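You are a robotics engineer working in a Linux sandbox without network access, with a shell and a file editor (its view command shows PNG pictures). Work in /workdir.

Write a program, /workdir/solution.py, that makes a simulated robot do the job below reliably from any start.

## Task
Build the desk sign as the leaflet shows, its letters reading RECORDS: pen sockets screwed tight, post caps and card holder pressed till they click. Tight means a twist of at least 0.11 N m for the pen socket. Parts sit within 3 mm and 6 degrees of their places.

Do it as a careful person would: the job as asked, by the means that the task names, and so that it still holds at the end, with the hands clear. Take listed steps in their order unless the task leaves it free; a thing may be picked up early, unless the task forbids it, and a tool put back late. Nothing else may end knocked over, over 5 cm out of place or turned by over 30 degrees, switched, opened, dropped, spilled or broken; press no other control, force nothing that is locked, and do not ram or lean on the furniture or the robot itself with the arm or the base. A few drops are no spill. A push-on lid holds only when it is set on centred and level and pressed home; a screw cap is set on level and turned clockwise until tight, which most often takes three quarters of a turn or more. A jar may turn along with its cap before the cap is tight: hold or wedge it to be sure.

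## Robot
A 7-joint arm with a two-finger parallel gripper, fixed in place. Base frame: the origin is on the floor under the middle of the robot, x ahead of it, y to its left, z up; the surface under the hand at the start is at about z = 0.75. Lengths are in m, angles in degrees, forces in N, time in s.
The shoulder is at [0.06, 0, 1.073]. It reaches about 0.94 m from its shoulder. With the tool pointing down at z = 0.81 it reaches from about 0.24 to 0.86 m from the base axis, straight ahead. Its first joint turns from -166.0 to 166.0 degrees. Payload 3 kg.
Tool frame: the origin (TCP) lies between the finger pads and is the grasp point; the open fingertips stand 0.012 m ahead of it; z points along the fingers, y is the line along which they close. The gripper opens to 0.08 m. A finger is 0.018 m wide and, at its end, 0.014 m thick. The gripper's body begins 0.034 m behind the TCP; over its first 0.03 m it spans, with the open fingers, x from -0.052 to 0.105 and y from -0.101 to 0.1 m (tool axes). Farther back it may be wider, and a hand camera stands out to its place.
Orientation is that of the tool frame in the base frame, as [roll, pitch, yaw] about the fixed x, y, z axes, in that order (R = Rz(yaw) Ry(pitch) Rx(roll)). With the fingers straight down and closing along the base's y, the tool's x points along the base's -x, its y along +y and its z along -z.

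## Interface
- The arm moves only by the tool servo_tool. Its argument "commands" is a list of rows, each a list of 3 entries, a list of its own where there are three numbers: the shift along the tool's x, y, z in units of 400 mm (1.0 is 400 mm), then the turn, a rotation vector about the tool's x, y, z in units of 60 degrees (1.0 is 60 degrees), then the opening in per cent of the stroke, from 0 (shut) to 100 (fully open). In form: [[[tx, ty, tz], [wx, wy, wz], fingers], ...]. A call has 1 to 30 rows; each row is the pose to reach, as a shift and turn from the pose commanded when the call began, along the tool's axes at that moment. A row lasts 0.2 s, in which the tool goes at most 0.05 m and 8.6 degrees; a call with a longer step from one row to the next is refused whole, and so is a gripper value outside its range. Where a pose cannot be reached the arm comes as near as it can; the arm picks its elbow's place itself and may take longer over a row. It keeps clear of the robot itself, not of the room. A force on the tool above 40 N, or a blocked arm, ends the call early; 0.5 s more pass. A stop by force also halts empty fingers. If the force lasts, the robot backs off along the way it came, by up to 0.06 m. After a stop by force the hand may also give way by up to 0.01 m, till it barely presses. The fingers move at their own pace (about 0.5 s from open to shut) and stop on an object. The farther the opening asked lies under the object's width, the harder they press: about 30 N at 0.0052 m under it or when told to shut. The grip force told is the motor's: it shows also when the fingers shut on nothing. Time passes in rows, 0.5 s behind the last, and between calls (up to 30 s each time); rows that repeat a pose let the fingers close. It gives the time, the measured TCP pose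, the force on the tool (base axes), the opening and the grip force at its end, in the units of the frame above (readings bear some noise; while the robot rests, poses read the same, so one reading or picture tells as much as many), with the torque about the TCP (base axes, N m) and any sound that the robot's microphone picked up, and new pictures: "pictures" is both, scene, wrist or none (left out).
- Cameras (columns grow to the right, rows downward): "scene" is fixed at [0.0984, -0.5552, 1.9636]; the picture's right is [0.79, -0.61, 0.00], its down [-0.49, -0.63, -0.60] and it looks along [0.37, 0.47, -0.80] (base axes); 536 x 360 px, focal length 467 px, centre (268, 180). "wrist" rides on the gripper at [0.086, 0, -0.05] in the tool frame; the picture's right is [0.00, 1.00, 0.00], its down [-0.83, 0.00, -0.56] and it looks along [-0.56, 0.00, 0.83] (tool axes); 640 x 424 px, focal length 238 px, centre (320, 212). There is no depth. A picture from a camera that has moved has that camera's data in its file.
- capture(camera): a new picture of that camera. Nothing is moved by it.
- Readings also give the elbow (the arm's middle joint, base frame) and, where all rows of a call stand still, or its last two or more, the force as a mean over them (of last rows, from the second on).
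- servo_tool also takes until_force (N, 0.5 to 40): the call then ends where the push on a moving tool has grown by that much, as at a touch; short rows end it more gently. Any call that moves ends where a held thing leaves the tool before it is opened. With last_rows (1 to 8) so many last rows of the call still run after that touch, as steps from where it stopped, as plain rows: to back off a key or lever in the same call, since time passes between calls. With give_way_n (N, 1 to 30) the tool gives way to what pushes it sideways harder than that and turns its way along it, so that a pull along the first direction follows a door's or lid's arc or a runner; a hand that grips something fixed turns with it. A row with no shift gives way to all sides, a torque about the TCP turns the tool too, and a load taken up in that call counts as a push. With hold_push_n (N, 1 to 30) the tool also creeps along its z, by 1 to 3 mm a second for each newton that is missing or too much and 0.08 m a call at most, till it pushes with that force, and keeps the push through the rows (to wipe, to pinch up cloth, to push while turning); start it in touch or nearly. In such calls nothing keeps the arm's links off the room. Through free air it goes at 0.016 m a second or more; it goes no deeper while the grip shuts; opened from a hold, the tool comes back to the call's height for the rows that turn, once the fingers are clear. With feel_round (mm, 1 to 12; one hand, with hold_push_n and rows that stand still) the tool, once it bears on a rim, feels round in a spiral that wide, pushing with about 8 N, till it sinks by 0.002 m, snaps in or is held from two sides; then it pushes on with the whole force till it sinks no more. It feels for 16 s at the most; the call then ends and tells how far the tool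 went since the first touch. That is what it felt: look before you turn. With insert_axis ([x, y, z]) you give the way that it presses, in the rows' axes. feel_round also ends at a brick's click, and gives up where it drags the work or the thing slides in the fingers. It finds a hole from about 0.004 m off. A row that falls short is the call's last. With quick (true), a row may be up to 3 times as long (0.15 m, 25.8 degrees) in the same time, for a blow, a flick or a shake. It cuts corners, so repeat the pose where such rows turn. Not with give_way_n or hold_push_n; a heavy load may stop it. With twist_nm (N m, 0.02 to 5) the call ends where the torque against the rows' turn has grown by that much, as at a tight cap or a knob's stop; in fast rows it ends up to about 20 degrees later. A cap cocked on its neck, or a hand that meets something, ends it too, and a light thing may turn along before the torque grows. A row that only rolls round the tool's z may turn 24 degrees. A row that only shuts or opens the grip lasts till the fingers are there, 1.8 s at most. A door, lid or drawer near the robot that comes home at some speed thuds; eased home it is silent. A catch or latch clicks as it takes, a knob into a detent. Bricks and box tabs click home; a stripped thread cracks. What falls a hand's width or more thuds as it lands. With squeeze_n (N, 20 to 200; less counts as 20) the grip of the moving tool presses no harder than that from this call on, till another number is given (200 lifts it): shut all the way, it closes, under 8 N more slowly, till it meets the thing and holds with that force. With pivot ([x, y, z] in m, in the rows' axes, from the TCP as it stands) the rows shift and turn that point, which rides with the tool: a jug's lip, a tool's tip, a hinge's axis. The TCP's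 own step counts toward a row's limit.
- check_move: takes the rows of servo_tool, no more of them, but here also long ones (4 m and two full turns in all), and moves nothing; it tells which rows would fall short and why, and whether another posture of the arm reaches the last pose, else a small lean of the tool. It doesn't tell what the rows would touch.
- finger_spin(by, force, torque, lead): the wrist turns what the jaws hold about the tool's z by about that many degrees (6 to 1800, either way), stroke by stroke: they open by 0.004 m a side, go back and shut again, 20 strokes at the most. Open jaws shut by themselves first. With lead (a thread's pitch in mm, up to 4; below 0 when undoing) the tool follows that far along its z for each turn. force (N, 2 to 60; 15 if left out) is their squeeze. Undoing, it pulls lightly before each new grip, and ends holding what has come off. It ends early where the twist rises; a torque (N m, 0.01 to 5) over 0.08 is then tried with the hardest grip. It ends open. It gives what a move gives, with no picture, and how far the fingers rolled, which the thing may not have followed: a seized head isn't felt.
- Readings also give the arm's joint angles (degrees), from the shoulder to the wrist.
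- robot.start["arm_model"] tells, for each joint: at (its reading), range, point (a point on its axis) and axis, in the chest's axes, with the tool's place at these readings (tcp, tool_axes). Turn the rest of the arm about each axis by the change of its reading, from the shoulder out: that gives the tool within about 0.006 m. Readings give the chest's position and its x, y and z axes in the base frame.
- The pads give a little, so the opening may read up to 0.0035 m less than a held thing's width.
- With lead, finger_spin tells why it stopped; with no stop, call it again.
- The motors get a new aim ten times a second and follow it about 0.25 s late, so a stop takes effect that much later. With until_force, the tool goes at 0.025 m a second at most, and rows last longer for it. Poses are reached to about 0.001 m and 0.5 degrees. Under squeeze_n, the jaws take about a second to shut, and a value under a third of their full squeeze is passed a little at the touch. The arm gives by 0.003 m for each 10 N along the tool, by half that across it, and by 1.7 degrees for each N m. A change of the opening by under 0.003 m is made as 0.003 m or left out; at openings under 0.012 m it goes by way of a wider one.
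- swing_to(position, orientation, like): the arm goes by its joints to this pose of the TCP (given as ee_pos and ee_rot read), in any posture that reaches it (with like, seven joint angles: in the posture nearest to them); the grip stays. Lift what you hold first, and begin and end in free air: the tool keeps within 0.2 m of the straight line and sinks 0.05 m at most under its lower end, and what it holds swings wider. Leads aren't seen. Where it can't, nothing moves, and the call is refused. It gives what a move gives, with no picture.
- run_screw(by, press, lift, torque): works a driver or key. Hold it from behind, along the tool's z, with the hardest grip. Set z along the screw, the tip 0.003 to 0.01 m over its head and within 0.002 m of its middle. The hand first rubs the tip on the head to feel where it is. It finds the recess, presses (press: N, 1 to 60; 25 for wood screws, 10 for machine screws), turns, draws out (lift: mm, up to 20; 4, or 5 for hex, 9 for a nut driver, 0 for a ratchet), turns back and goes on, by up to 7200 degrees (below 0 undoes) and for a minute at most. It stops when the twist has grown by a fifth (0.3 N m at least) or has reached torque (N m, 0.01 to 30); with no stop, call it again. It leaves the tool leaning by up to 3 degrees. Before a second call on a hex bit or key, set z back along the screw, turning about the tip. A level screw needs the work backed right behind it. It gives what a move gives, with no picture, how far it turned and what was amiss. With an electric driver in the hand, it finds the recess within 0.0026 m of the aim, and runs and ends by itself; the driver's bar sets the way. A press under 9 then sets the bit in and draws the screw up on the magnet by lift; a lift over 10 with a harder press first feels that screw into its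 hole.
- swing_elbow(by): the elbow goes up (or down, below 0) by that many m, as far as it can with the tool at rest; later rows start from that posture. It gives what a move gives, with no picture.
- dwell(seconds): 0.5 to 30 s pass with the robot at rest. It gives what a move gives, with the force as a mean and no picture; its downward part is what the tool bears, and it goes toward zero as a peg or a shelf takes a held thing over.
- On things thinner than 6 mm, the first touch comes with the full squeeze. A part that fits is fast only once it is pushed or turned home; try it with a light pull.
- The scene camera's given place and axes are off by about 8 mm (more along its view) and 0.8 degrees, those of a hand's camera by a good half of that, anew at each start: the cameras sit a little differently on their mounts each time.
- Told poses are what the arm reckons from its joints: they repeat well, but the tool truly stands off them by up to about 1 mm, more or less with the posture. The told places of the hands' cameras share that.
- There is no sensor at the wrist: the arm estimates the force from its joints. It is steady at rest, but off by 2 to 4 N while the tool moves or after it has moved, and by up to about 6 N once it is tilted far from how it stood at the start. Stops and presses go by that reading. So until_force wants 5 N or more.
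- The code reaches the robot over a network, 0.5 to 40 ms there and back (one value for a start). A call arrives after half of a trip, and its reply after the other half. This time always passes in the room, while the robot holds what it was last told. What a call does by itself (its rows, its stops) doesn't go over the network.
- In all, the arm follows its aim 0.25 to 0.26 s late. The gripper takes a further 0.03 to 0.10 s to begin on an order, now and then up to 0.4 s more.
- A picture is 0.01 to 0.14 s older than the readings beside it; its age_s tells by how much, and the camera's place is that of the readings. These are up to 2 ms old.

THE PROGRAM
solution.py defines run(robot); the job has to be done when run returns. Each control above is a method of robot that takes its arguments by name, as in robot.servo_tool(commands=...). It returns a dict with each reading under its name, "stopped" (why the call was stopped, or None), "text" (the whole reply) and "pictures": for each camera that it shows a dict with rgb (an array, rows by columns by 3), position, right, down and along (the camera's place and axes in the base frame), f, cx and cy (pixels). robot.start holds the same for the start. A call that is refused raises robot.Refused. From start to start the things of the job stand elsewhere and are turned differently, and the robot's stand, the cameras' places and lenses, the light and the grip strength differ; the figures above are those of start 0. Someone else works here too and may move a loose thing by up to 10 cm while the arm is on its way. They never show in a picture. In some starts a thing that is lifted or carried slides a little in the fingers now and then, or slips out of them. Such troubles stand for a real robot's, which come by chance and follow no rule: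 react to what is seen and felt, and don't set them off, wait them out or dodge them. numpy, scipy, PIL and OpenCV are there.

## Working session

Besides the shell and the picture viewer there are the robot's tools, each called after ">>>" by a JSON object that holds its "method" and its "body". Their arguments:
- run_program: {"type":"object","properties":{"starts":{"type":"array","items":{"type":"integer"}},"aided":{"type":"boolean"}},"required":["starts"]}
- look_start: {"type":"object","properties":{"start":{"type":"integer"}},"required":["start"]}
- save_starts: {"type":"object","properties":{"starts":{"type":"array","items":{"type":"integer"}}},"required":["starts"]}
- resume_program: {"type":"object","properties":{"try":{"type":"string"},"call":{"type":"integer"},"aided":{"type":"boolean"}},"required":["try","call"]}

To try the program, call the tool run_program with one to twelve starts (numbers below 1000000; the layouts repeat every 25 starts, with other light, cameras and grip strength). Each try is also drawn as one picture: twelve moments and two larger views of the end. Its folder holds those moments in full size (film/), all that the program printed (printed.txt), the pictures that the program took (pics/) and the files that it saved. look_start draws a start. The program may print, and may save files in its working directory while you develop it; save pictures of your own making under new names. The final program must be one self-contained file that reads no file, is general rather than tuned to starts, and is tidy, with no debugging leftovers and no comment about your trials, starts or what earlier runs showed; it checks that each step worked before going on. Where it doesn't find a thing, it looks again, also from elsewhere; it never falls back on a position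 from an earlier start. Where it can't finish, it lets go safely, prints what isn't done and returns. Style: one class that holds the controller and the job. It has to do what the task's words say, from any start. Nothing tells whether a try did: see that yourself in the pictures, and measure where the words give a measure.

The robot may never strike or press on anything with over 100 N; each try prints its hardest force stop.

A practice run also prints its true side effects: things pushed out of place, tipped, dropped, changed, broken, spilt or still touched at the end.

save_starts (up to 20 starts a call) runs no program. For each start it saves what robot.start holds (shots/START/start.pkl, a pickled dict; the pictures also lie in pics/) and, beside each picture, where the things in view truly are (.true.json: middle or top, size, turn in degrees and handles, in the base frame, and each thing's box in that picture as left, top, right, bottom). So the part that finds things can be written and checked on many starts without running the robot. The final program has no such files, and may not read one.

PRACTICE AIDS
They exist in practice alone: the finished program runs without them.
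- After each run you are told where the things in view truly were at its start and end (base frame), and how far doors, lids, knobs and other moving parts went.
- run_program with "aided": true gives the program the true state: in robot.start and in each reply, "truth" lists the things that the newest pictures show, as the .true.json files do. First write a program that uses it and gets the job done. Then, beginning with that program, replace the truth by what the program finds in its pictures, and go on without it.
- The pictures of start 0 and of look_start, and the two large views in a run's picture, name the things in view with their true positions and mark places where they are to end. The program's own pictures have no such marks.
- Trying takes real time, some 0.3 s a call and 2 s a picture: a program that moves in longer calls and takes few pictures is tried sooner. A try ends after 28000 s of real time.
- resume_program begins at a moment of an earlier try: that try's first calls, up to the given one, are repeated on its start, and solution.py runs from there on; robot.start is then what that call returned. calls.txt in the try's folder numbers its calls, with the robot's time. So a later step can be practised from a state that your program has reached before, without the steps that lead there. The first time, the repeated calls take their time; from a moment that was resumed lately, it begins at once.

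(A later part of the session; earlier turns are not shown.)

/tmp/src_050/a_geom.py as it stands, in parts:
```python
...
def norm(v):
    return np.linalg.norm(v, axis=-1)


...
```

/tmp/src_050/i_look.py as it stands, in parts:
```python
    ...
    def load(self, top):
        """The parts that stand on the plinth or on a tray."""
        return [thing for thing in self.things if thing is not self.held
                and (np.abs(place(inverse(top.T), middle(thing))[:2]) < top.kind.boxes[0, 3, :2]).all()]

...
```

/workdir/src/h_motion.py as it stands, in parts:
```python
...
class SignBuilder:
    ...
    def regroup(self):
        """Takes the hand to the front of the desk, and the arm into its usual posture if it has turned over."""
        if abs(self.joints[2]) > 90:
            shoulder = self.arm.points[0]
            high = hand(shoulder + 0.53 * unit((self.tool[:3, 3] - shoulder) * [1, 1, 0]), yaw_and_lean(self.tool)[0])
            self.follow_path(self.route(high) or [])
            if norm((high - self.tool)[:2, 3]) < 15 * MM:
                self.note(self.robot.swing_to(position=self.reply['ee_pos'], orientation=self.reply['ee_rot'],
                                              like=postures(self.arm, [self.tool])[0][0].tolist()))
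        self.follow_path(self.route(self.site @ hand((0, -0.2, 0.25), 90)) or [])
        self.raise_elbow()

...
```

```bash
cd /workdir && cmp solution.py /tmp/final_050.py && cat > /tmp/e50.txt <<'E'
199: 454 -442 498 -315 470 -343 441 -371 413 -399 384 -428 356 -456 327 -484 431 -546 559 -420 495 -483 396 -491 357 -530 540 -349 488 -402 437 -452
200: 633 56 573 17 573 136 572 96 573 57 574 177 572 -23 573 -63 690 -34 691 146 691 57 627 -19 626 -73 627 182 628 108 626 37
201: 583 9 523 -30 524 90 523 49 523 9 525 130 522 -71 522 -111 640 -82 642 98 641 9 577 -67 575 -121 578 135 577 61 577 -12
202: 641 -148 581 -188 581 -68 581 -108 581 -148 582 -28 581 -228 580 -268 698 -238 700 -59 699 -149 635 -224 633 -279 636 -21 635 -95 635 -168
203: 583 -43 525 77 524 38 524 -2 523 -42 522 -83 522 -123 522 -163 640 -134 642 46 641 -44 576 -118 575 -175 578 83 578 8 577 -63
204: 584 7 523 -33 525 88 524 47 524 8 525 128 523 -72 522 -112 642 97 641 -83 642 7 577 -69 577 -123 579 133 578 59 578 -13
205: 684 -41 624 79 624 39 624 0 623 -40 624 -80 624 -121 624 -161 742 49 741 -131 741 -41 678 -116 678 -170 678 85 678 11 677 -60
206: 583 59 525 180 524 139 524 100 523 59 523 19 522 -21 522 -61 642 148 640 -32 641 59 577 -17 577 -69 578 185 577 109 577 39
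207: 582 9 523 129 523 89 523 49 523 9 522 -31 521 -71 521 -111 639 -81 640 98 640 9 576 -67 575 -120 577 135 577 60 576 -11
208: 580 -95 520 25 520 -15 520 -56 520 -96 521 -135 521 -175 521 -216 638 -185 638 -5 638 -95 574 -171 576 -224 574 31 574 -44 574 -115
209: 582 9 524 130 524 90 524 50 523 10 522 -31 521 -70 521 -111 639 -83 642 97 640 7 573 -68 576 -123 579 135 577 61 576 -11
210: 632 -141 571 -181 573 -60 573 -100 572 -140 574 -20 570 -220 569 -261 691 -53 688 -232 690 -143 624 -216 623 -273 628 -15 627 -90 626 -161
E
python dev/ends.py /tmp/e50.txt; ls runs/050_start199 runs/050_start199/film; ls runs/050_start199/pics | tail -n 12; ls runs/050_start199/pics | wc -l; tail -n 8 runs/050_start199/calls.txt; cat dev/off.py
```

```text
199 others<=0.8 plate 0.5(0.1,-0.5) red 0.4(0.2,-0.4) blue 1.3(1.3,-0.1) pack 1.3(-0.8,1.0)
200 others<=1.1 plate 0.9(-0.9,0.3) red 0.9(-0.6,0.6) blue 0.6(-0.6,-0.1) pack 1.2(-0.6,1.0)
201 others<=0.9 plate 0.9(-0.9,-0.1) red 0.8(-0.2,0.8) blue 0.7(-0.2,-0.6) pack 1.4(-1.2,-0.6)
202 others<=1.1 plate 0.5(0.5,-0.0) red 0.4(-0.1,0.4) blue 1.5(0.9,-1.2) pack 2.1(-2.1,-0.3)
203 others<=0.8 plate 0.1(0.1,-0.1) red 1.1(-1.1,-0.2) blue 2.0(1.9,-0.5) pack 0.4(-0.1,0.4)
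204 others<=1.1 plate 0.5(-0.4,0.2) red 0.2(0.2,-0.0) blue 0.5(0.2,0.5) pack 0.8(-0.8,-0.3)
205 others<=1.0 plate 0.8(0.1,-0.8) red 0.8(-0.7,0.4) blue 0.9(-0.7,0.5) pack 0.7(-0.7,0.1)
206 others<=0.8 plate 0.9(-0.9,-0.1) red 0.7(-0.2,0.7) blue 2.5(-2.2,1.2) pack 1.1(0.8,-0.7)
207 others<=0.9 plate 0.7(-0.7,-0.1) red 0.5(-0.2,0.4) blue 1.2(-1.2,-0.2) pack 0.6(-0.2,0.5)
208 others<=0.8 plate 0.3(0.1,-0.3) red 0.6(-0.2,-0.5) blue 1.7(-1.2,1.3) pack 0.2(-0.2,-0.1)
209 others<=1.2 plate 0.8(0.6,-0.5) red 2.3(0.8,-2.2) blue 2.5(1.7,1.8) pack 1.3(-1.2,-0.5)
210 others<=1.0 plate 0.7(0.6,0.3) red 1.2(-1.2,-0.4) blue 1.9(1.8,-0.3) pack 0.3(-0.2,0.3)
mean {'plate': [-0.1, -0.1], 'red': [-0.3, -0.0], 'blue': [0.1, 0.2], 'pot': [-0.1, -0.1], 'pack': [-0.6, 0.1], 'ink': [-0.2, 0.0]} sd {'plate': [0.6, 0.3], 'red': [0.5, 0.8], 'blue': [1.3, 0.9], 'pot': [0.4, 0.3], 'pack': [0.7, 0.6], 'ink': [0.4, 0.4]}
runs/050_start199:
calls.txt
film
film.png
pics
printed.txt
solution.py

runs/050_start199/film:
00_0s.png
01_41s.png
02_68s.png
03_155s.png
04_222s.png
05_335s.png
06_525s.png
07_673s.png
08_922s.png
09_1272s.png
10_1414s.png
11_1627s.png
897_wrist.json
897_wrist.png
899_wrist.json
899_wrist.png
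902_wrist.json
902_wrist.png
904_wrist.json
904_wrist.png
906_wrist.json
906_wrist.png
920_wrist.json
920_wrist.png
400
863 1612.2 s servo_tool
864 1614.8 s servo_tool
865 1618.7 s servo_tool
866 1620.0 s servo_tool
867 1622.6 s servo_tool
868 1622.6 s capture
869 1626.2 s servo_tool
870 1627.2 s servo_tool
"""exec this for offline work on a run: thaw(run, call) gives the builder's state."""
_n=__name__; __name__='x'
exec(open('dev/rv.py').read())
for _f in ['\n'.join(open(f).read() for f in sorted(glob.glob('src/[h-z]_*.py'))), open('dev/hook.py').read()]: exec(_f)
del print; __name__=_n
def thaw(X,n):
    B=Dev.__new__(Dev); vars(B).update(Unpick(io.BytesIO(X['states'][n])).load()); B.robot=Record(calls=[]); B.clicked=False; vars(B).pop('haze',0); vars(B).setdefault('drawn',{}); B.slack=0
    for t in B.things+B.fixtures: t.bother=getattr(t.kind,'bother',np.inf); t.felt=False; vars(t).setdefault('laid',0); vars(t).setdefault('gripped',t.in_hand); vars(t).setdefault('lay',t.T)
    vars(B).setdefault('failed',[]); vars(B).setdefault('unreached',[]); vars(B).setdefault('bumps',[]); vars(B).setdefault('cleared',np.zeros((0,3))); vars(B).setdefault('chance',np.random.default_rng(0))
    B.tried=Counter(B.tried)
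    return B
```

View /workdir/runs/050_start209/film.png

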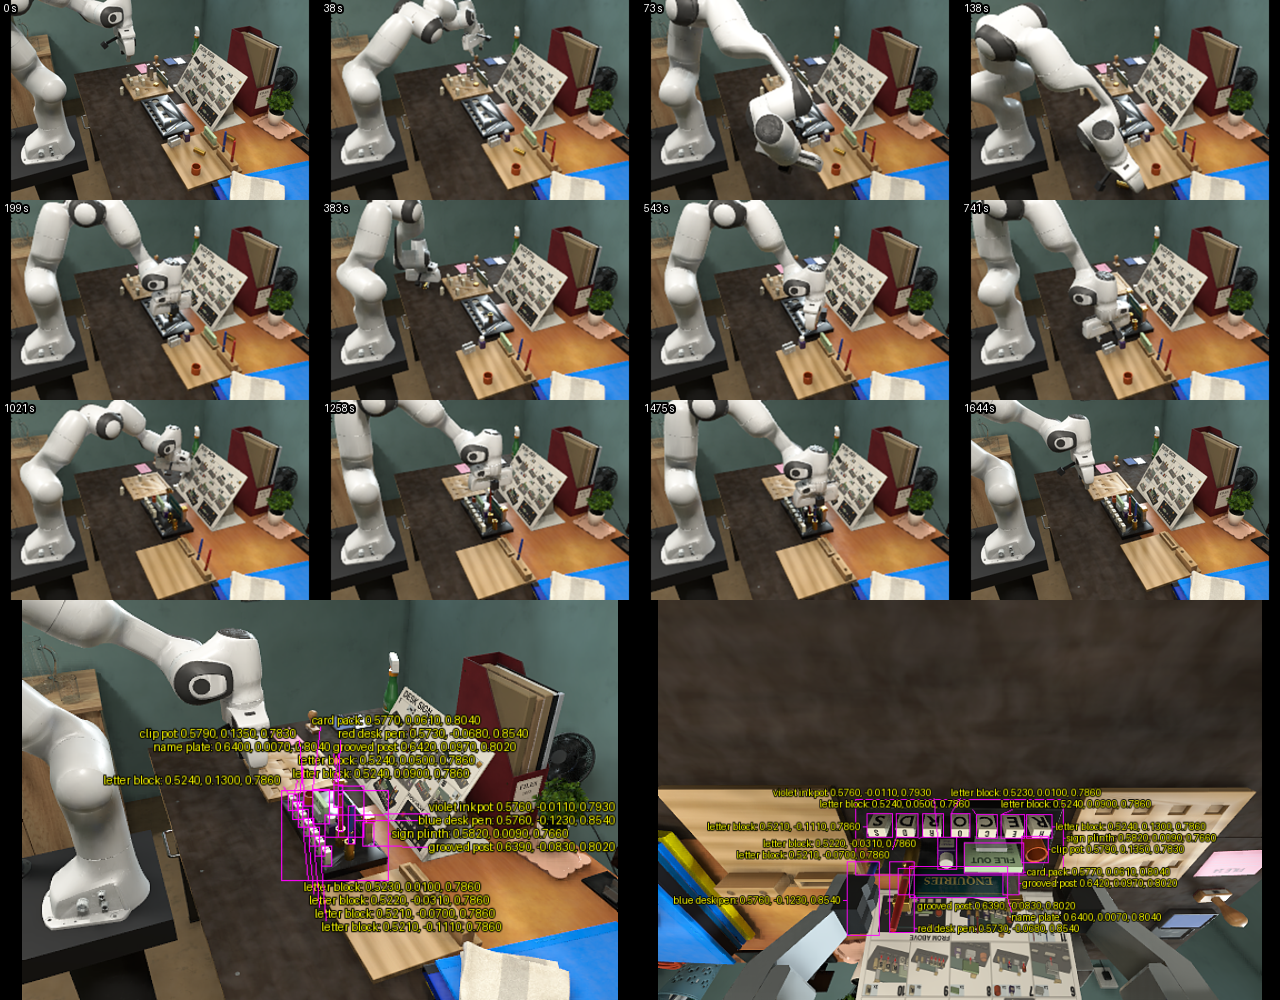

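```bash
cd /workdir && cat runs/050_start199/pics/920_wrist.json | head -c 600; echo; cat > dev/fin2.py <<'E'
"""fin2.py RUNNO ENDSFILE: the closing look at the sign for runs without the hook (uses true end places)"""
import sys,glob,json,cv2,numpy as np
unit=lambda v:v/np.linalg.norm(v); ims=[]
for l in open(sys.argv[2]):
    s,v=l.split(':'); P=np.array(v.split(),float).reshape(-1,2)/1000
    y=unit(P[10]-P[1:8].mean(0)); T=np.eye(4); T[:2,1]=y; T[:2,0]=[y[1],-y[0]]; T[:3,3]=[*P[0],.75]
    fs=sorted(glob.glob(f'runs/{sys.argv[1]}_start{s}/pics/*_wrist.json'),key=lambda f:int(f.split('/')[-1].split('_')[0]))[-14:]
    J={f:json.load(open(f)) for f in fs}
    eye=lambda f:(np.array(J[f]['position'])-T[:3,3])@T[:3,:3]
    f=min(fs[::-1],key=lambda f:round(np.linalg.norm(eye(f)-[0,-.13,.25])/.04)); j=J[f]; e=eye(f)
    z=unit(np.array([0,0,.05])-e); x=unit(np.cross(z,[0,0,1])); yy=np.cross(z,x); d=np.linalg.norm(e-[0,0,.05]); k=.24/d
    u,w=np.meshgrid(np.linspace(-.8,.8,520)*k,np.linspace(-.45,.5,308)*k)
    r=(z+u[...,None]*x+w[...,None]*yy)@T[:3,:3].T
    a=r@np.array(j['along']); m=np.dstack([j['cx']+j['f']*(r@np.array(j['right']))/a,j['cy']+j['f']*(r@np.array(j['down']))/a])
    im=(255*(cv2.remap(cv2.imread(f[:-4]+'png'),m.astype(np.float32),None,cv2.INTER_CUBIC)/255)**.7).astype(np.uint8)
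    cv2.putText(im,s+' '+f.split('/')[-1][:-11]+'/'+fs[-1].split('/')[-1][:-11],(2,14),0,.5,(0,255,255)); ims.append(im)
while len(ims)%3: ims.append(0*ims[0])
cv2.imwrite('v/a.png',np.vstack([np.hstack(ims[i:i+3]) for i in range(0,len(ims),3)]))
E
python dev/fin2.py 050 /tmp/e50.txt
```

```text
{"position": [0.2094, -0.6557, 1.0108], "right": [0.4923, 0.8704, 0.0039], "down": [0.8217, -0.4662, 0.328], "along": [0.2873, -0.1583, -0.9447], "f": 237.7, "cx": 320.0, "cy": 212.0, "age_s": 0.027}
```

View /workdir/v/a.png

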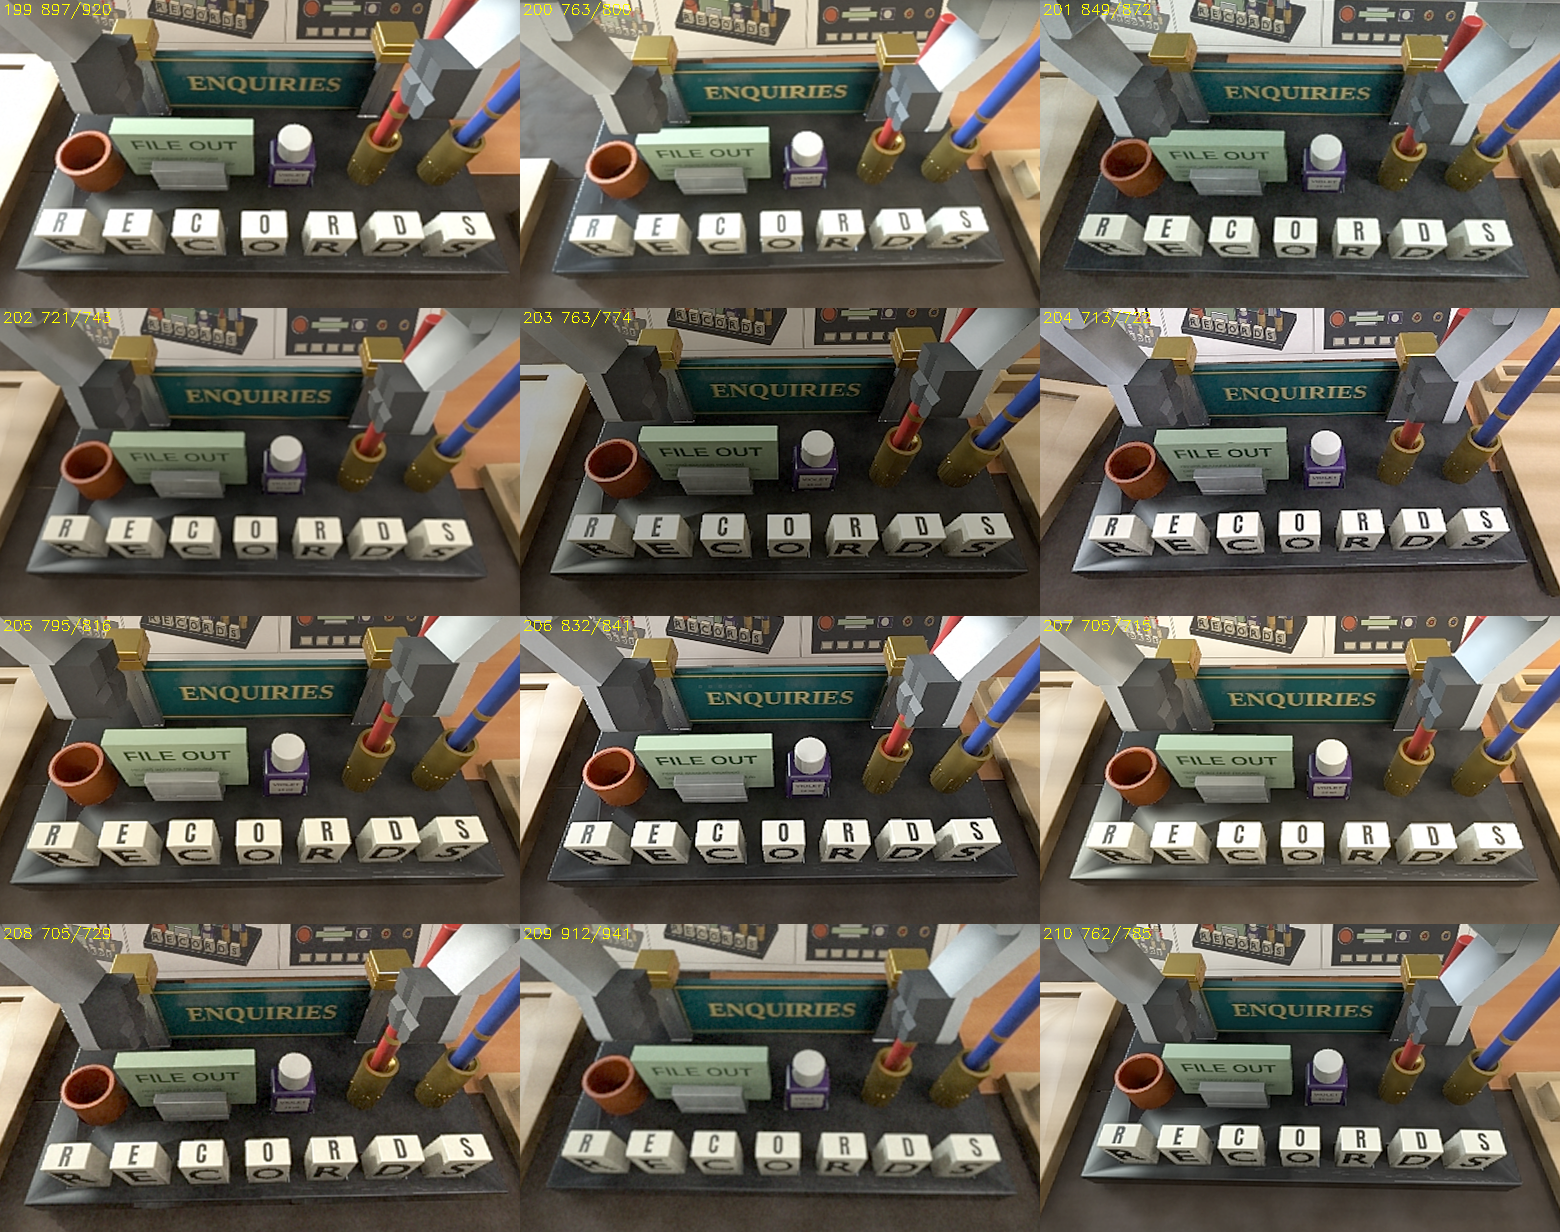

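>>> {"method": "run_program", "body": {"starts": [211,212,213,214,215,216,217,218,219,220,221,223]}}

```text
start 211: the program ran to its end; ended at 1328 s after 707 calls; force stops 0; side effects: none; picture: runs/051_start211/film.png
truly, at the start (base frame, m): sign plinth middle [0.585, 0.01, 0.766], turned -90.0 degrees; letter block middle [0.515, 0.365, 0.78], turned -90.0 degrees; letter block middle [0.738, 0.272, 0.772], turned -63.0 degrees; letter block middle [0.395, 0.237, 0.772], turned 99.0 degrees; letter block middle [0.746, 0.372, 0.772], turned -2.0 degrees; letter block middle [0.58, 0.275, 0.78], turned -90.0 degrees; letter block middle [0.58, 0.395, 0.78], turned -90.0 degrees; letter block middle [0.439, 0.298, 0.772], turned -119.0 degrees; grooved post middle [0.648, 0.43, 0.802], turned -90.0 degrees; grooved post middle [0.648, 0.375, 0.802], turned -90.0 degrees; name plate middle [0.7, 0.335, 0.788], turned -90.0 degrees; red desk pen middle [0.684, -0.413, 0.834], turned -90.0 degrees; blue desk pen middle [0.685, -0.353, 0.834], turned -90.0 degrees; clip pot middle [0.484, -0.389, 0.781], turned 61.0 degrees; card pack middle [0.685, -0.25, 0.794], turned -90.0 degrees; violet inkpot middle [0.499, -0.305, 0.791], turned 136.0 degrees
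truly, at the end (base frame, m): sign plinth middle [0.583, 0.007, 0.766], turned -90.0 degrees; letter block middle [0.524, 0.127, 0.786], turned -90.0 degrees; letter block middle [0.524, 0.088, 0.786], turned -90.0 degrees; letter block middle [0.523, 0.048, 0.786], turned -91.0 degrees; letter block middle [0.523, 0.007, 0.786], turned -90.0 degrees; letter block middle [0.523, -0.032, 0.786], turned -90.0 degrees; letter block middle [0.523, -0.072, 0.786], turned -91.0 degrees; letter block middle [0.523, -0.112, 0.786], turned -90.0 degrees; grooved post middle [0.64, -0.083, 0.802], turned 90.0 degrees; grooved post middle [0.641, 0.096, 0.802], turned -90.0 degrees; name plate middle [0.641, 0.006, 0.804], turned -90.0 degrees; red desk pen middle [0.577, -0.068, 0.854], turned -120.0 degrees; blue desk pen middle [0.578, -0.122, 0.854], turned 75.0 degrees; clip pot middle [0.577, 0.134, 0.783], turned -149.0 degrees; card pack middle [0.577, 0.059, 0.804], turned -90.0 degrees; violet inkpot middle [0.577, -0.013, 0.793], turned 91.0 degrees
the pen socket slipped out
the sign is built

start 212: the program ran to its end; ended at 1308 s after 657 calls; force stops 1, the hardest at 40 N; side effects: none; picture: runs/051_start212/film.png
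truly, at the start (base frame, m): sign plinth middle [0.685, -0.04, 0.766], turned -90.0 degrees; letter block middle [0.615, 0.315, 0.78], turned -90.0 degrees; letter block middle [0.68, 0.285, 0.78], turned -90.0 degrees; letter block middle [0.512, 0.196, 0.772], turned -127.0 degrees; letter block middle [0.615, 0.375, 0.78], turned -90.0 degrees; letter block middle [0.68, 0.225, 0.78], turned -90.0 degrees; letter block middle [0.68, 0.345, 0.78], turned -90.0 degrees; letter block middle [0.615, 0.255, 0.78], turned -90.0 degrees; grooved post middle [0.748, 0.38, 0.802], turned -90.0 degrees; grooved post middle [0.748, 0.325, 0.802], turned -90.0 degrees; name plate middle [0.8, 0.285, 0.788], turned -90.0 degrees; red desk pen middle [0.778, -0.455, 0.834], turned -86.0 degrees; blue desk pen middle [0.774, -0.395, 0.834], turned -86.0 degrees; clip pot middle [0.649, -0.267, 0.781], turned 25.0 degrees; card pack middle [0.767, -0.292, 0.794], turned -86.0 degrees; violet inkpot middle [0.607, -0.403, 0.791], turned -158.0 degrees
truly, at the end (base frame, m): sign plinth middle [0.682, -0.043, 0.766], turned -89.0 degrees; letter block middle [0.623, -0.083, 0.786], turned -89.0 degrees; letter block middle [0.622, 0.037, 0.786], turned -89.0 degrees; letter block middle [0.622, -0.004, 0.786], turned -90.0 degrees; letter block middle [0.622, -0.043, 0.786], turned -89.0 degrees; letter block middle [0.621, 0.076, 0.786], turned -90.0 degrees; letter block middle [0.623, -0.123, 0.786], turned -89.0 degrees; letter block middle [0.624, -0.164, 0.786], turned -89.0 degrees; grooved post middle [0.739, 0.048, 0.802], turned -90.0 degrees; grooved post middle [0.742, -0.132, 0.802], turned 91.0 degrees; name plate middle [0.741, -0.042, 0.804], turned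 -89.0 degrees; red desk pen middle [0.677, -0.118, 0.854], turned -134.0 degrees; blue desk pen middle [0.678, -0.172, 0.854], turned 76.0 degrees; clip pot middle [0.675, 0.084, 0.783], turned -95.0 degrees; card pack middle [0.676, 0.009, 0.804], turned -90.0 degrees; violet inkpot middle [0.677, -0.063, 0.793], turned -90.0 degrees
the sign is built

start 213: the program ran to its end; ended at 1479 s after 773 calls; force stops 0; side effects: none; picture: runs/051_start213/film.png
truly, at the start (base frame, m): sign plinth middle [0.635, -0.04, 0.766], turned -90.0 degrees; letter block middle [0.565, 0.315, 0.78], turned -90.0 degrees; letter block middle [0.791, 0.283, 0.772], turned 171.0 degrees; letter block middle [0.446, 0.196, 0.772], turned 68.0 degrees; letter block middle [0.565, 0.375, 0.78], turned -90.0 degrees; letter block middle [0.63, 0.225, 0.78], turned -90.0 degrees; letter block middle [0.63, 0.345, 0.78], turned -90.0 degrees; letter block middle [0.565, 0.255, 0.78], turned -90.0 degrees; grooved post middle [0.698, 0.38, 0.802], turned -90.0 degrees; grooved post middle [0.698, 0.325, 0.802], turned -90.0 degrees; name plate middle [0.75, 0.285, 0.788], turned -90.0 degrees; red desk pen middle [0.734, -0.463, 0.834], turned -90.0 degrees; blue desk pen middle [0.735, -0.403, 0.834], turned -90.0 degrees; clip pot middle [0.553, -0.353, 0.781], turned 170.0 degrees; card pack middle [0.735, -0.3, 0.794], turned -90.0 degrees; violet inkpot middle [0.499, -0.201, 0.762], turned -4.0 degrees
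truly, at the end (base frame, m): sign plinth middle [0.634, -0.041, 0.766], turned -90.0 degrees; letter block middle [0.575, 0.079, 0.786], turned -90.0 degrees; letter block middle [0.575, 0.039, 0.786], turned -90.0 degrees; letter block middle [0.574, -0.001, 0.786], turned -90.0 degrees; letter block middle [0.575, -0.04, 0.786], turned -90.0 degrees; letter block middle [0.575, -0.08, 0.786], turned -90.0 degrees; letter block middle [0.574, -0.12, 0.786], turned -90.0 degrees; letter block middle [0.574, -0.16, 0.786], turned -90.0 degrees; grooved post middle [0.692, -0.131, 0.802], turned 90.0 degrees; grooved post middle [0.692, 0.049, 0.802], turned -90.0 degrees; name plate middle [0.692, -0.042, 0.804], turned -90.0 degrees; red desk pen middle [0.629, -0.119, 0.854], turned -61.0 degrees; blue desk pen middle [0.628, -0.169, 0.854], turned 74.0 degrees; clip pot middle [0.629, 0.086, 0.783], turned 141.0 degrees; card pack middle [0.629, 0.01, 0.804], turned -90.0 degrees; violet inkpot middle [0.628, -0.06, 0.793], turned -89.0 degrees
the sign is built

start 214: the program ran to its end; ended at 1333 s after 700 calls; force stops 0; side effects: none; picture: runs/051_start214/film.png
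truly, at the start (base frame, m): sign plinth middle [0.635, 0.01, 0.766], turned -90.0 degrees; letter block middle [0.565, 0.365, 0.78], turned -90.0 degrees; letter block middle [0.63, 0.335, 0.78], turned -90.0 degrees; letter block middle [0.465, 0.235, 0.772], turned 102.0 degrees; letter block middle [0.565, 0.425, 0.78], turned -90.0 degrees; letter block middle [0.63, 0.275, 0.78], turned -90.0 degrees; letter block middle [0.793, 0.42, 0.772], turned -14.0 degrees; letter block middle [0.565, 0.305, 0.78], turned -90.0 degrees; grooved post middle [0.698, 0.43, 0.802], turned -90.0 degrees; grooved post middle [0.698, 0.375, 0.802], turned -90.0 degrees; name plate middle [0.75, 0.335, 0.788], turned -90.0 degrees; red desk pen middle [0.734, -0.413, 0.834], turned -90.0 degrees; blue desk pen middle [0.735, -0.353, 0.834], turned -90.0 degrees; clip pot middle [0.631, -0.275, 0.781], turned -13.0 degrees; card pack middle [0.735, -0.25, 0.794], turned -90.0 degrees; violet inkpot middle [0.567, -0.273, 0.791], turned 67.0 degrees
truly, at the end (base frame, m): sign plinth middle [0.634, 0.007, 0.766], turned -90.0 degrees; letter block middle [0.575, 0.127, 0.786], turned -90.0 degrees; letter block middle [0.574, 0.087, 0.786], turned -91.0 degrees; letter block middle [0.574, 0.047, 0.786], turned -91.0 degrees; letter block middle [0.574, 0.008, 0.786], turned -91.0 degrees; letter block middle [0.573, -0.032, 0.786], turned -90.0 degrees; letter block middle [0.573, -0.073, 0.786], turned -90.0 degrees; letter block middle [0.573, -0.113, 0.786], turned -90.0 degrees; grooved post middle [0.692, 0.097, 0.802], turned -90.0 degrees; grooved post middle [0.691, -0.083, 0.802], turned 90.0 degrees; name plate middle [0.692, 0.007, 0.804], turned -90.0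 degrees; red desk pen middle [0.629, -0.07, 0.854], turned -91.0 degrees; blue desk pen middle [0.626, -0.122, 0.854], turned 74.0 degrees; clip pot middle [0.628, 0.134, 0.783], turned 46.0 degrees; card pack middle [0.627, 0.059, 0.804], turned -91.0 degrees; violet inkpot middle [0.628, -0.013, 0.793], turned 90.0 degrees
the pen socket is not where it was
the sign is built

start 215: the program ran to its end; ended at 1472 s after 772 calls; force stops 0; side effects: none; picture: runs/051_start215/film.png
truly, at the start (base frame, m): sign plinth middle [0.641, -0.095, 0.766], turned -90.0 degrees; letter block middle [0.565, 0.265, 0.78], turned -90.0 degrees; letter block middle [0.63, 0.235, 0.78], turned -90.0 degrees; letter block middle [0.565, 0.145, 0.78], turned -90.0 degrees; letter block middle [0.565, 0.325, 0.78], turned -90.0 degrees; letter block middle [0.63, 0.175, 0.78], turned -90.0 degrees; letter block middle [0.791, 0.206, 0.772], turned 146.0 degrees; letter block middle [0.511, 0.191, 0.772], turned 7.0 degrees; grooved post middle [0.698, 0.33, 0.802], turned -90.0 degrees; grooved post middle [0.698, 0.275, 0.802], turned -90.0 degrees; name plate middle [0.75, 0.235, 0.788], turned -90.0 degrees; red desk pen middle [0.726, -0.514, 0.834], turned -88.0 degrees; blue desk pen middle [0.724, -0.454, 0.834], turned -88.0 degrees; clip pot middle [0.556, -0.487, 0.781], turned 87.0 degrees; card pack middle [0.72, -0.351, 0.794], turned -88.0 degrees; violet inkpot middle [0.571, -0.403, 0.791], turned -19.0 degrees
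truly, at the end (base frame, m): sign plinth middle [0.639, -0.096, 0.766], turned -91.0 degrees; letter block middle [0.579, -0.135, 0.786], turned -91.0 degrees; letter block middle [0.58, -0.015, 0.786], turned -90.0 degrees; letter block middle [0.58, -0.055, 0.786], turned -90.0 degrees; letter block middle [0.579, -0.095, 0.786], turned -91.0 degrees; letter block middle [0.58, 0.025, 0.786], turned -90.0 degrees; letter block middle [0.579, -0.175, 0.786], turned -91.0 degrees; letter block middle [0.579, -0.215, 0.786], turned -90.0 degrees; grooved post middle [0.698, -0.006, 0.802], turned -90.0 degrees; grooved post middle [0.696, -0.186, 0.802], turned 90.0 degrees; name plate middle [0.698, -0.096, 0.804], turned -91.0 degrees; red desk pen middle [0.633, -0.17, 0.854], turned -135.0 degrees; blue desk pen middle [0.632, -0.225, 0.854], turned -136.0 degrees; clip pot middle [0.635, 0.031, 0.783], turned -93.0 degrees; card pack middle [0.633, -0.044, 0.804], turned -91.0 degrees; violet inkpot middle [0.633, -0.115, 0.793], turned -91.0 degrees
the pen socket is not where it was
the letter does not go in
the sign is built

start 216: the program ran to its end; ended at 1519 s after 804 calls; force stops 0; side effects: none; picture: runs/051_start216/film.png
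truly, at the start (base frame, m): sign plinth middle [0.595, -0.042, 0.766], turned -94.0 degrees; letter block middle [0.742, 0.372, 0.772], turned 66.0 degrees; letter block middle [0.58, 0.285, 0.78], turned -90.0 degrees; letter block middle [0.359, 0.188, 0.772], turned 73.0 degrees; letter block middle [0.739, 0.254, 0.772], turned 21.0 degrees; letter block middle [0.58, 0.225, 0.78], turned -90.0 degrees; letter block middle [0.58, 0.345, 0.78], turned -90.0 degrees; letter block middle [0.431, 0.239, 0.772], turned -71.0 degrees; grooved post middle [0.648, 0.38, 0.802], turned -90.0 degrees; grooved post middle [0.648, 0.325, 0.802], turned -90.0 degrees; name plate middle [0.7, 0.285, 0.788], turned -90.0 degrees; red desk pen middle [0.684, -0.463, 0.834], turned -90.0 degrees; blue desk pen middle [0.685, -0.403, 0.834], turned -90.0 degrees; clip pot middle [0.434, -0.46, 0.768], turned -93.0 degrees; card pack middle [0.685, -0.3, 0.794], turned -90.0 degrees; violet inkpot middle [0.486, -0.258, 0.791], turned 66.0 degrees
truly, at the end (base frame, m): sign plinth middle [0.593, -0.044, 0.766], turned -95.0 degrees; letter block middle [0.53, -0.079, 0.786], turned -95.0 degrees; letter block middle [0.541, 0.042, 0.786], turned -95.0 degrees; letter block middle [0.536, 0.001, 0.786], turned -95.0 degrees; letter block middle [0.533, -0.039, 0.786], turned -94.0 degrees; letter block middle [0.544, 0.081, 0.786], turned -95.0 degrees; letter block middle [0.527, -0.118, 0.786], turned -95.0 degrees; letter block middle [0.523, -0.158, 0.786], turned -94.0 degrees; grooved post middle [0.643, -0.138, 0.802], turned 85.0 degrees; grooved post middle [0.658, 0.041, 0.802], turned -95.0 degrees; name plate middle [0.651, -0.048, 0.804], turned -95.0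 degrees; red desk pen middle [0.581, -0.118, 0.854], turned -154.0 degrees; blue desk pen middle [0.575, -0.174, 0.854], turned 127.0 degrees; clip pot middle [0.598, 0.083, 0.783], turned 12.0 degrees; card pack middle [0.592, 0.008, 0.804], turned -95.0 degrees; violet inkpot middle [0.586, -0.063, 0.793], turned 85.0 degrees
the pen socket slipped out
the blue pen slipped out
there is no room to take the blue pen
the sign is built

start 217: the program ran to its end; ended at 1399 s after 737 calls; force stops 0; side effects: none; picture: runs/051_start217/film.png
truly, at the start (base frame, m): sign plinth middle [0.635, 0.06, 0.766], turned -90.0 degrees; letter block middle [0.565, 0.415, 0.78], turned -90.0 degrees; letter block middle [0.799, 0.348, 0.772], turned -68.0 degrees; letter block middle [0.441, 0.287, 0.772], turned 156.0 degrees; letter block middle [0.565, 0.475, 0.78], turned -90.0 degrees; letter block middle [0.791, 0.391, 0.772], turned 94.0 degrees; letter block middle [0.63, 0.445, 0.78], turned -90.0 degrees; letter block middle [0.485, 0.306, 0.772], turned 4.0 degrees; grooved post middle [0.698, 0.48, 0.802], turned -90.0 degrees; grooved post middle [0.698, 0.425, 0.802], turned -90.0 degrees; name plate middle [0.75, 0.385, 0.788], turned -90.0 degrees; red desk pen middle [0.734, -0.363, 0.834], turned -90.0 degrees; blue desk pen middle [0.735, -0.303, 0.834], turned -90.0 degrees; clip pot middle [0.575, -0.36, 0.781], turned -90.0 degrees; card pack middle [0.735, -0.2, 0.794], turned -90.0 degrees; violet inkpot middle [0.623, -0.304, 0.791], turned 177.0 degrees
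truly, at the end (base frame, m): sign plinth middle [0.633, 0.059, 0.766], turned -90.0 degrees; letter block middle [0.574, 0.179, 0.786], turned -90.0 degrees; letter block middle [0.574, 0.14, 0.786], turned -90.0 degrees; letter block middle [0.573, 0.099, 0.786], turned -91.0 degrees; letter block middle [0.574, 0.06, 0.786], turned -90.0 degrees; letter block middle [0.573, 0.019, 0.786], turned -90.0 degrees; letter block middle [0.573, -0.021, 0.786], turned -90.0 degrees; letter block middle [0.573, -0.06, 0.786], turned -90.0 degrees; grooved post middle [0.69, -0.031, 0.802], turned 90.0 degrees; grooved post middle [0.692, 0.148, 0.802], turned -90.0 degrees; name plate middle [0.691, 0.059, 0.804], turned -91.0 degrees; red desk pen middle [0.627, -0.015, 0.854], turned -135.0 degrees; blue desk pen middle [0.627, -0.07, 0.854], turned -136.0 degrees; clip pot middle [0.628, 0.185, 0.783], turned -30.0 degrees; card pack middle [0.628, 0.111, 0.804], turned -90.0 degrees; violet inkpot middle [0.627, 0.039, 0.793], turned 90.0 degrees
the pen socket is not where it was
the sign is built

start 218: the program ran to its end; ended at 1417 s after 727 calls; force stops 0; side effects: none; picture: runs/051_start218/film.png
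truly, at the start (base frame, m): sign plinth middle [0.635, -0.04, 0.766], turned -90.0 degrees; letter block middle [0.565, 0.315, 0.78], turned -90.0 degrees; letter block middle [0.63, 0.285, 0.78], turned -90.0 degrees; letter block middle [0.565, 0.195, 0.78], turned -90.0 degrees; letter block middle [0.565, 0.375, 0.78], turned -90.0 degrees; letter block middle [0.812, 0.387, 0.758], turned -66.0 degrees; letter block middle [0.63, 0.345, 0.78], turned -90.0 degrees; letter block middle [0.365, 0.191, 0.772], turned 116.0 degrees; grooved post middle [0.698, 0.38, 0.802], turned -90.0 degrees; grooved post middle [0.698, 0.325, 0.802], turned -90.0 degrees; name plate middle [0.75, 0.285, 0.788], turned -90.0 degrees; red desk pen middle [0.734, -0.463, 0.834], turned -90.0 degrees; blue desk pen middle [0.735, -0.403, 0.834], turned -90.0 degrees; clip pot middle [0.535, -0.451, 0.781], turned 78.0 degrees; card pack middle [0.735, -0.3, 0.794], turned -90.0 degrees; violet inkpot middle [0.611, -0.373, 0.791], turned 175.0 degrees
truly, at the end (base frame, m): sign plinth middle [0.632, -0.042, 0.766], turned -91.0 degrees; letter block middle [0.575, 0.08, 0.786], turned -91.0 degrees; letter block middle [0.574, 0.04, 0.786], turned -91.0 degrees; letter block middle [0.573, -0.001, 0.786], turned -91.0 degrees; letter block middle [0.572, -0.041, 0.786], turned -91.0 degrees; letter block middle [0.572, -0.08, 0.786], turned -91.0 degrees; letter block middle [0.572, -0.121, 0.786], turned -91.0 degrees; letter block middle [0.571, -0.161, 0.786], turned -91.0 degrees; grooved post middle [0.689, -0.132, 0.802], turned 89.0 degrees; grooved post middle [0.692, 0.048, 0.802], turned -91.0 degrees; name plate middle [0.69, -0.042, 0.804], turned -91.0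 degrees; red desk pen middle [0.627, -0.119, 0.854], turned -134.0 degrees; blue desk pen middle [0.625, -0.171, 0.854], turned 74.0 degrees; clip pot middle [0.628, 0.084, 0.783], turned 76.0 degrees; card pack middle [0.627, 0.011, 0.804], turned -91.0 degrees; violet inkpot middle [0.626, -0.062, 0.793], turned 89.0 degrees
the sign is built

start 219: the program ran to its end; ended at 1391 s after 736 calls; force stops 0; side effects: none; picture: runs/051_start219/film.png
truly, at the start (base frame, m): sign plinth middle [0.635, -0.09, 0.766], turned -90.0 degrees; letter block middle [0.565, 0.265, 0.78], turned -90.0 degrees; letter block middle [0.63, 0.235, 0.78], turned -90.0 degrees; letter block middle [0.565, 0.145, 0.78], turned -90.0 degrees; letter block middle [0.565, 0.325, 0.78], turned -90.0 degrees; letter block middle [0.798, 0.231, 0.772], turned -172.0 degrees; letter block middle [0.63, 0.295, 0.78], turned -90.0 degrees; letter block middle [0.449, 0.128, 0.772], turned 28.0 degrees; grooved post middle [0.698, 0.33, 0.802], turned -90.0 degrees; grooved post middle [0.698, 0.275, 0.802], turned -90.0 degrees; name plate middle [0.75, 0.235, 0.788], turned -90.0 degrees; red desk pen middle [0.734, -0.513, 0.834], turned -90.0 degrees; blue desk pen middle [0.735, -0.453, 0.834], turned -90.0 degrees; clip pot middle [0.58, -0.429, 0.781], turned -31.0 degrees; card pack middle [0.735, -0.35, 0.794], turned -90.0 degrees; violet inkpot middle [0.498, -0.405, 0.765], turned -33.0 degrees
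truly, at the end (base frame, m): sign plinth middle [0.633, -0.091, 0.766], turned -90.0 degrees; letter block middle [0.573, -0.131, 0.786], turned -90.0 degrees; letter block middle [0.573, -0.011, 0.786], turned -90.0 degrees; letter block middle [0.573, -0.051, 0.786], turned -90.0 degrees; letter block middle [0.572, -0.091, 0.786], turned -90.0 degrees; letter block middle [0.574, 0.029, 0.786], turned -90.0 degrees; letter block middle [0.573, -0.171, 0.786], turned -90.0 degrees; letter block middle [0.572, -0.211, 0.786], turned -90.0 degrees; grooved post middle [0.691, -0.002, 0.802], turned -90.0 degrees; grooved post middle [0.69, -0.182, 0.802], turned 90.0 degrees; name plate middle [0.691, -0.092, 0.804], turned -90.0 degrees; red desk pen middle [0.626, -0.167, 0.854], turned -120.0 degrees; blue desk pen middle [0.628, -0.222, 0.854], turned 103.0 degrees; clip pot middle [0.627, 0.034, 0.783], turned 30.0 degrees; card pack middle [0.627, -0.04, 0.804], turned -90.0 degrees; violet inkpot middle [0.626, -0.111, 0.793], turned -90.0 degrees
the sign is built

start 220: the program ran to its end; ended at 1342 s after 702 calls; force stops 0; side effects: none; picture: runs/051_start220/film.png
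truly, at the start (base frame, m): sign plinth middle [0.589, 0.005, 0.766], turned -89.0 degrees; letter block middle [0.515, 0.365, 0.78], turned -90.0 degrees; letter block middle [0.58, 0.335, 0.78], turned -90.0 degrees; letter block middle [0.439, 0.305, 0.772], turned -163.0 degrees; letter block middle [0.515, 0.425, 0.78], turned -90.0 degrees; letter block middle [0.738, 0.363, 0.772], turned -24.0 degrees; letter block middle [0.58, 0.395, 0.78], turned -90.0 degrees; letter block middle [0.356, 0.224, 0.772], turned -3.0 degrees; grooved post middle [0.648, 0.43, 0.802], turned -90.0 degrees; grooved post middle [0.648, 0.375, 0.802], turned -90.0 degrees; name plate middle [0.7, 0.335, 0.788], turned -90.0 degrees; red desk pen middle [0.684, -0.413, 0.834], turned -90.0 degrees; blue desk pen middle [0.685, -0.353, 0.834], turned -90.0 degrees; clip pot middle [0.489, -0.302, 0.781], turned -8.0 degrees; card pack middle [0.685, -0.25, 0.794], turned -90.0 degrees; violet inkpot middle [0.549, -0.364, 0.791], turned 88.0 degrees
truly, at the end (base frame, m): sign plinth middle [0.585, 0.003, 0.766], turned -89.0 degrees; letter block middle [0.526, -0.038, 0.786], turned -89.0 degrees; letter block middle [0.524, 0.083, 0.786], turned -90.0 degrees; letter block middle [0.525, 0.042, 0.786], turned -90.0 degrees; letter block middle [0.525, 0.003, 0.786], turned -89.0 degrees; letter block middle [0.525, 0.123, 0.786], turned -89.0 degrees; letter block middle [0.526, -0.077, 0.786], turned -89.0 degrees; letter block middle [0.526, -0.118, 0.786], turned -89.0 degrees; grooved post middle [0.642, 0.094, 0.802], turned -89.0 degrees; grooved post middle [0.644, -0.086, 0.802], turned 90.0 degrees; name plate middle [0.644, 0.004, 0.804], turned -89.0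 degrees; red desk pen middle [0.581, -0.072, 0.854], turned 46.0 degrees; blue desk pen middle [0.58, -0.125, 0.854], turned 46.0 degrees; clip pot middle [0.579, 0.129, 0.783], turned 82.0 degrees; card pack middle [0.58, 0.055, 0.804], turned -90.0 degrees; violet inkpot middle [0.579, -0.016, 0.793], turned 91.0 degrees
the sign is built

start 221: the program ran to its end; ended at 1574 s after 828 calls; force stops 0; side effects: none; picture: runs/051_start221/film.png
truly, at the start (base frame, m): sign plinth middle [0.635, 0.06, 0.766], turned -90.0 degrees; letter block middle [0.565, 0.415, 0.78], turned -90.0 degrees; letter block middle [0.783, 0.378, 0.772], turned -96.0 degrees; letter block middle [0.487, 0.347, 0.772], turned -7.0 degrees; letter block middle [0.565, 0.475, 0.78], turned -90.0 degrees; letter block middle [0.63, 0.325, 0.78], turned -90.0 degrees; letter block middle [0.63, 0.445, 0.78], turned -90.0 degrees; letter block middle [0.449, 0.285, 0.772], turned -46.0 degrees; grooved post middle [0.698, 0.48, 0.802], turned -90.0 degrees; grooved post middle [0.698, 0.425, 0.802], turned -90.0 degrees; name plate middle [0.75, 0.385, 0.788], turned -90.0 degrees; red desk pen middle [0.734, -0.363, 0.834], turned -90.0 degrees; blue desk pen middle [0.735, -0.303, 0.834], turned -90.0 degrees; clip pot middle [0.633, -0.294, 0.781], turned 140.0 degrees; card pack middle [0.735, -0.2, 0.794], turned -90.0 degrees; violet inkpot middle [0.487, -0.242, 0.765], turned 16.0 degrees
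truly, at the end (base frame, m): sign plinth middle [0.63, 0.058, 0.766], turned -91.0 degrees; letter block middle [0.573, 0.179, 0.786], turned -91.0 degrees; letter block middle [0.573, 0.14, 0.786], turned -91.0 degrees; letter block middle [0.572, 0.099, 0.786], turned -91.0 degrees; letter block middle [0.57, 0.06, 0.786], turned -91.0 degrees; letter block middle [0.57, 0.02, 0.786], turned -91.0 degrees; letter block middle [0.569, -0.02, 0.786], turned -91.0 degrees; letter block middle [0.567, -0.061, 0.786], turned -91.0 degrees; grooved post middle [0.686, -0.033, 0.802], turned 89.0 degrees; grooved post middle [0.691, 0.147, 0.802], turned -90.0 degrees; name plate middle [0.689, 0.057, 0.804], turned -91.0 degrees; red desk pen middle [0.623, -0.017, 0.854], turned -92.0 degrees; blue desk pen middle [0.622, -0.07, 0.854], turned 74.0 degrees; clip pot middle [0.628, 0.184, 0.783], turned -86.0 degrees; card pack middle [0.626, 0.111, 0.804], turned -92.0 degrees; violet inkpot middle [0.624, 0.039, 0.793], turned -92.0 degrees
the card holder is not where it was
the sign is built

start 223: the program ran to its end; ended at 1360 s after 719 calls; force stops 0; side effects: none; picture: runs/051_start223/film.png
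truly, at the start (base frame, m): sign plinth middle [0.35, -0.477, 0.766], turned -135.0 degrees; letter block middle [0.552, -0.177, 0.78], turned -135.0 degrees; letter block middle [0.753, -0.299, 0.772], turned 167.0 degrees; letter block middle [0.467, -0.262, 0.78], turned -135.0 degrees; letter block middle [0.685, -0.367, 0.772], turned -114.0 degrees; letter block middle [0.534, -0.286, 0.78], turned -135.0 degrees; letter block middle [0.619, -0.201, 0.78], turned -135.0 degrees; letter block middle [0.377, -0.149, 0.772], turned -167.0 degrees; grooved post middle [0.692, -0.225, 0.802], turned -135.0 degrees; grooved post middle [0.653, -0.264, 0.802], turned -135.0 degrees; name plate middle [0.661, -0.329, 0.788], turned -135.0 degrees; red desk pen middle [0.121, -0.847, 0.834], turned -135.0 degrees; blue desk pen middle [0.164, -0.804, 0.834], turned -135.0 degrees; clip pot middle [-0.041, -0.66, 0.768], turned -135.0 degrees; card pack middle [0.237, -0.732, 0.794], turned -135.0 degrees; violet inkpot middle [0.112, -0.636, 0.791], turned 159.0 degrees
truly, at the end (base frame, m): sign plinth middle [0.347, -0.477, 0.766], turned -135.0 degrees; letter block middle [0.276, -0.463, 0.786], turned -135.0 degrees; letter block middle [0.362, -0.378, 0.786], turned -135.0 degrees; letter block middle [0.334, -0.406, 0.786], turned -135.0 degrees; letter block middle [0.305, -0.434, 0.786], turned -136.0 degrees; letter block middle [0.391, -0.35, 0.786], turned -135.0 degrees; letter block middle [0.249, -0.491, 0.786], turned -135.0 degrees; letter block middle [0.22, -0.519, 0.786], turned -135.0 degrees; grooved post middle [0.452, -0.455, 0.802], turned -135.0 degrees; grooved post middle [0.324, -0.581, 0.802], turned 45.0 degrees; name plate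 middle [0.388, -0.518, 0.804], turned -135.0 degrees; red desk pen middle [0.289, -0.525, 0.854], turned 44.0 degrees; blue desk pen middle [0.251, -0.564, 0.854], turned 34.0 degrees; clip pot middle [0.433, -0.384, 0.783], turned 96.0 degrees; card pack middle [0.379, -0.436, 0.804], turned -135.0 degrees; violet inkpot middle [0.33, -0.487, 0.793], turned -135.0 degrees
the sign is built
```

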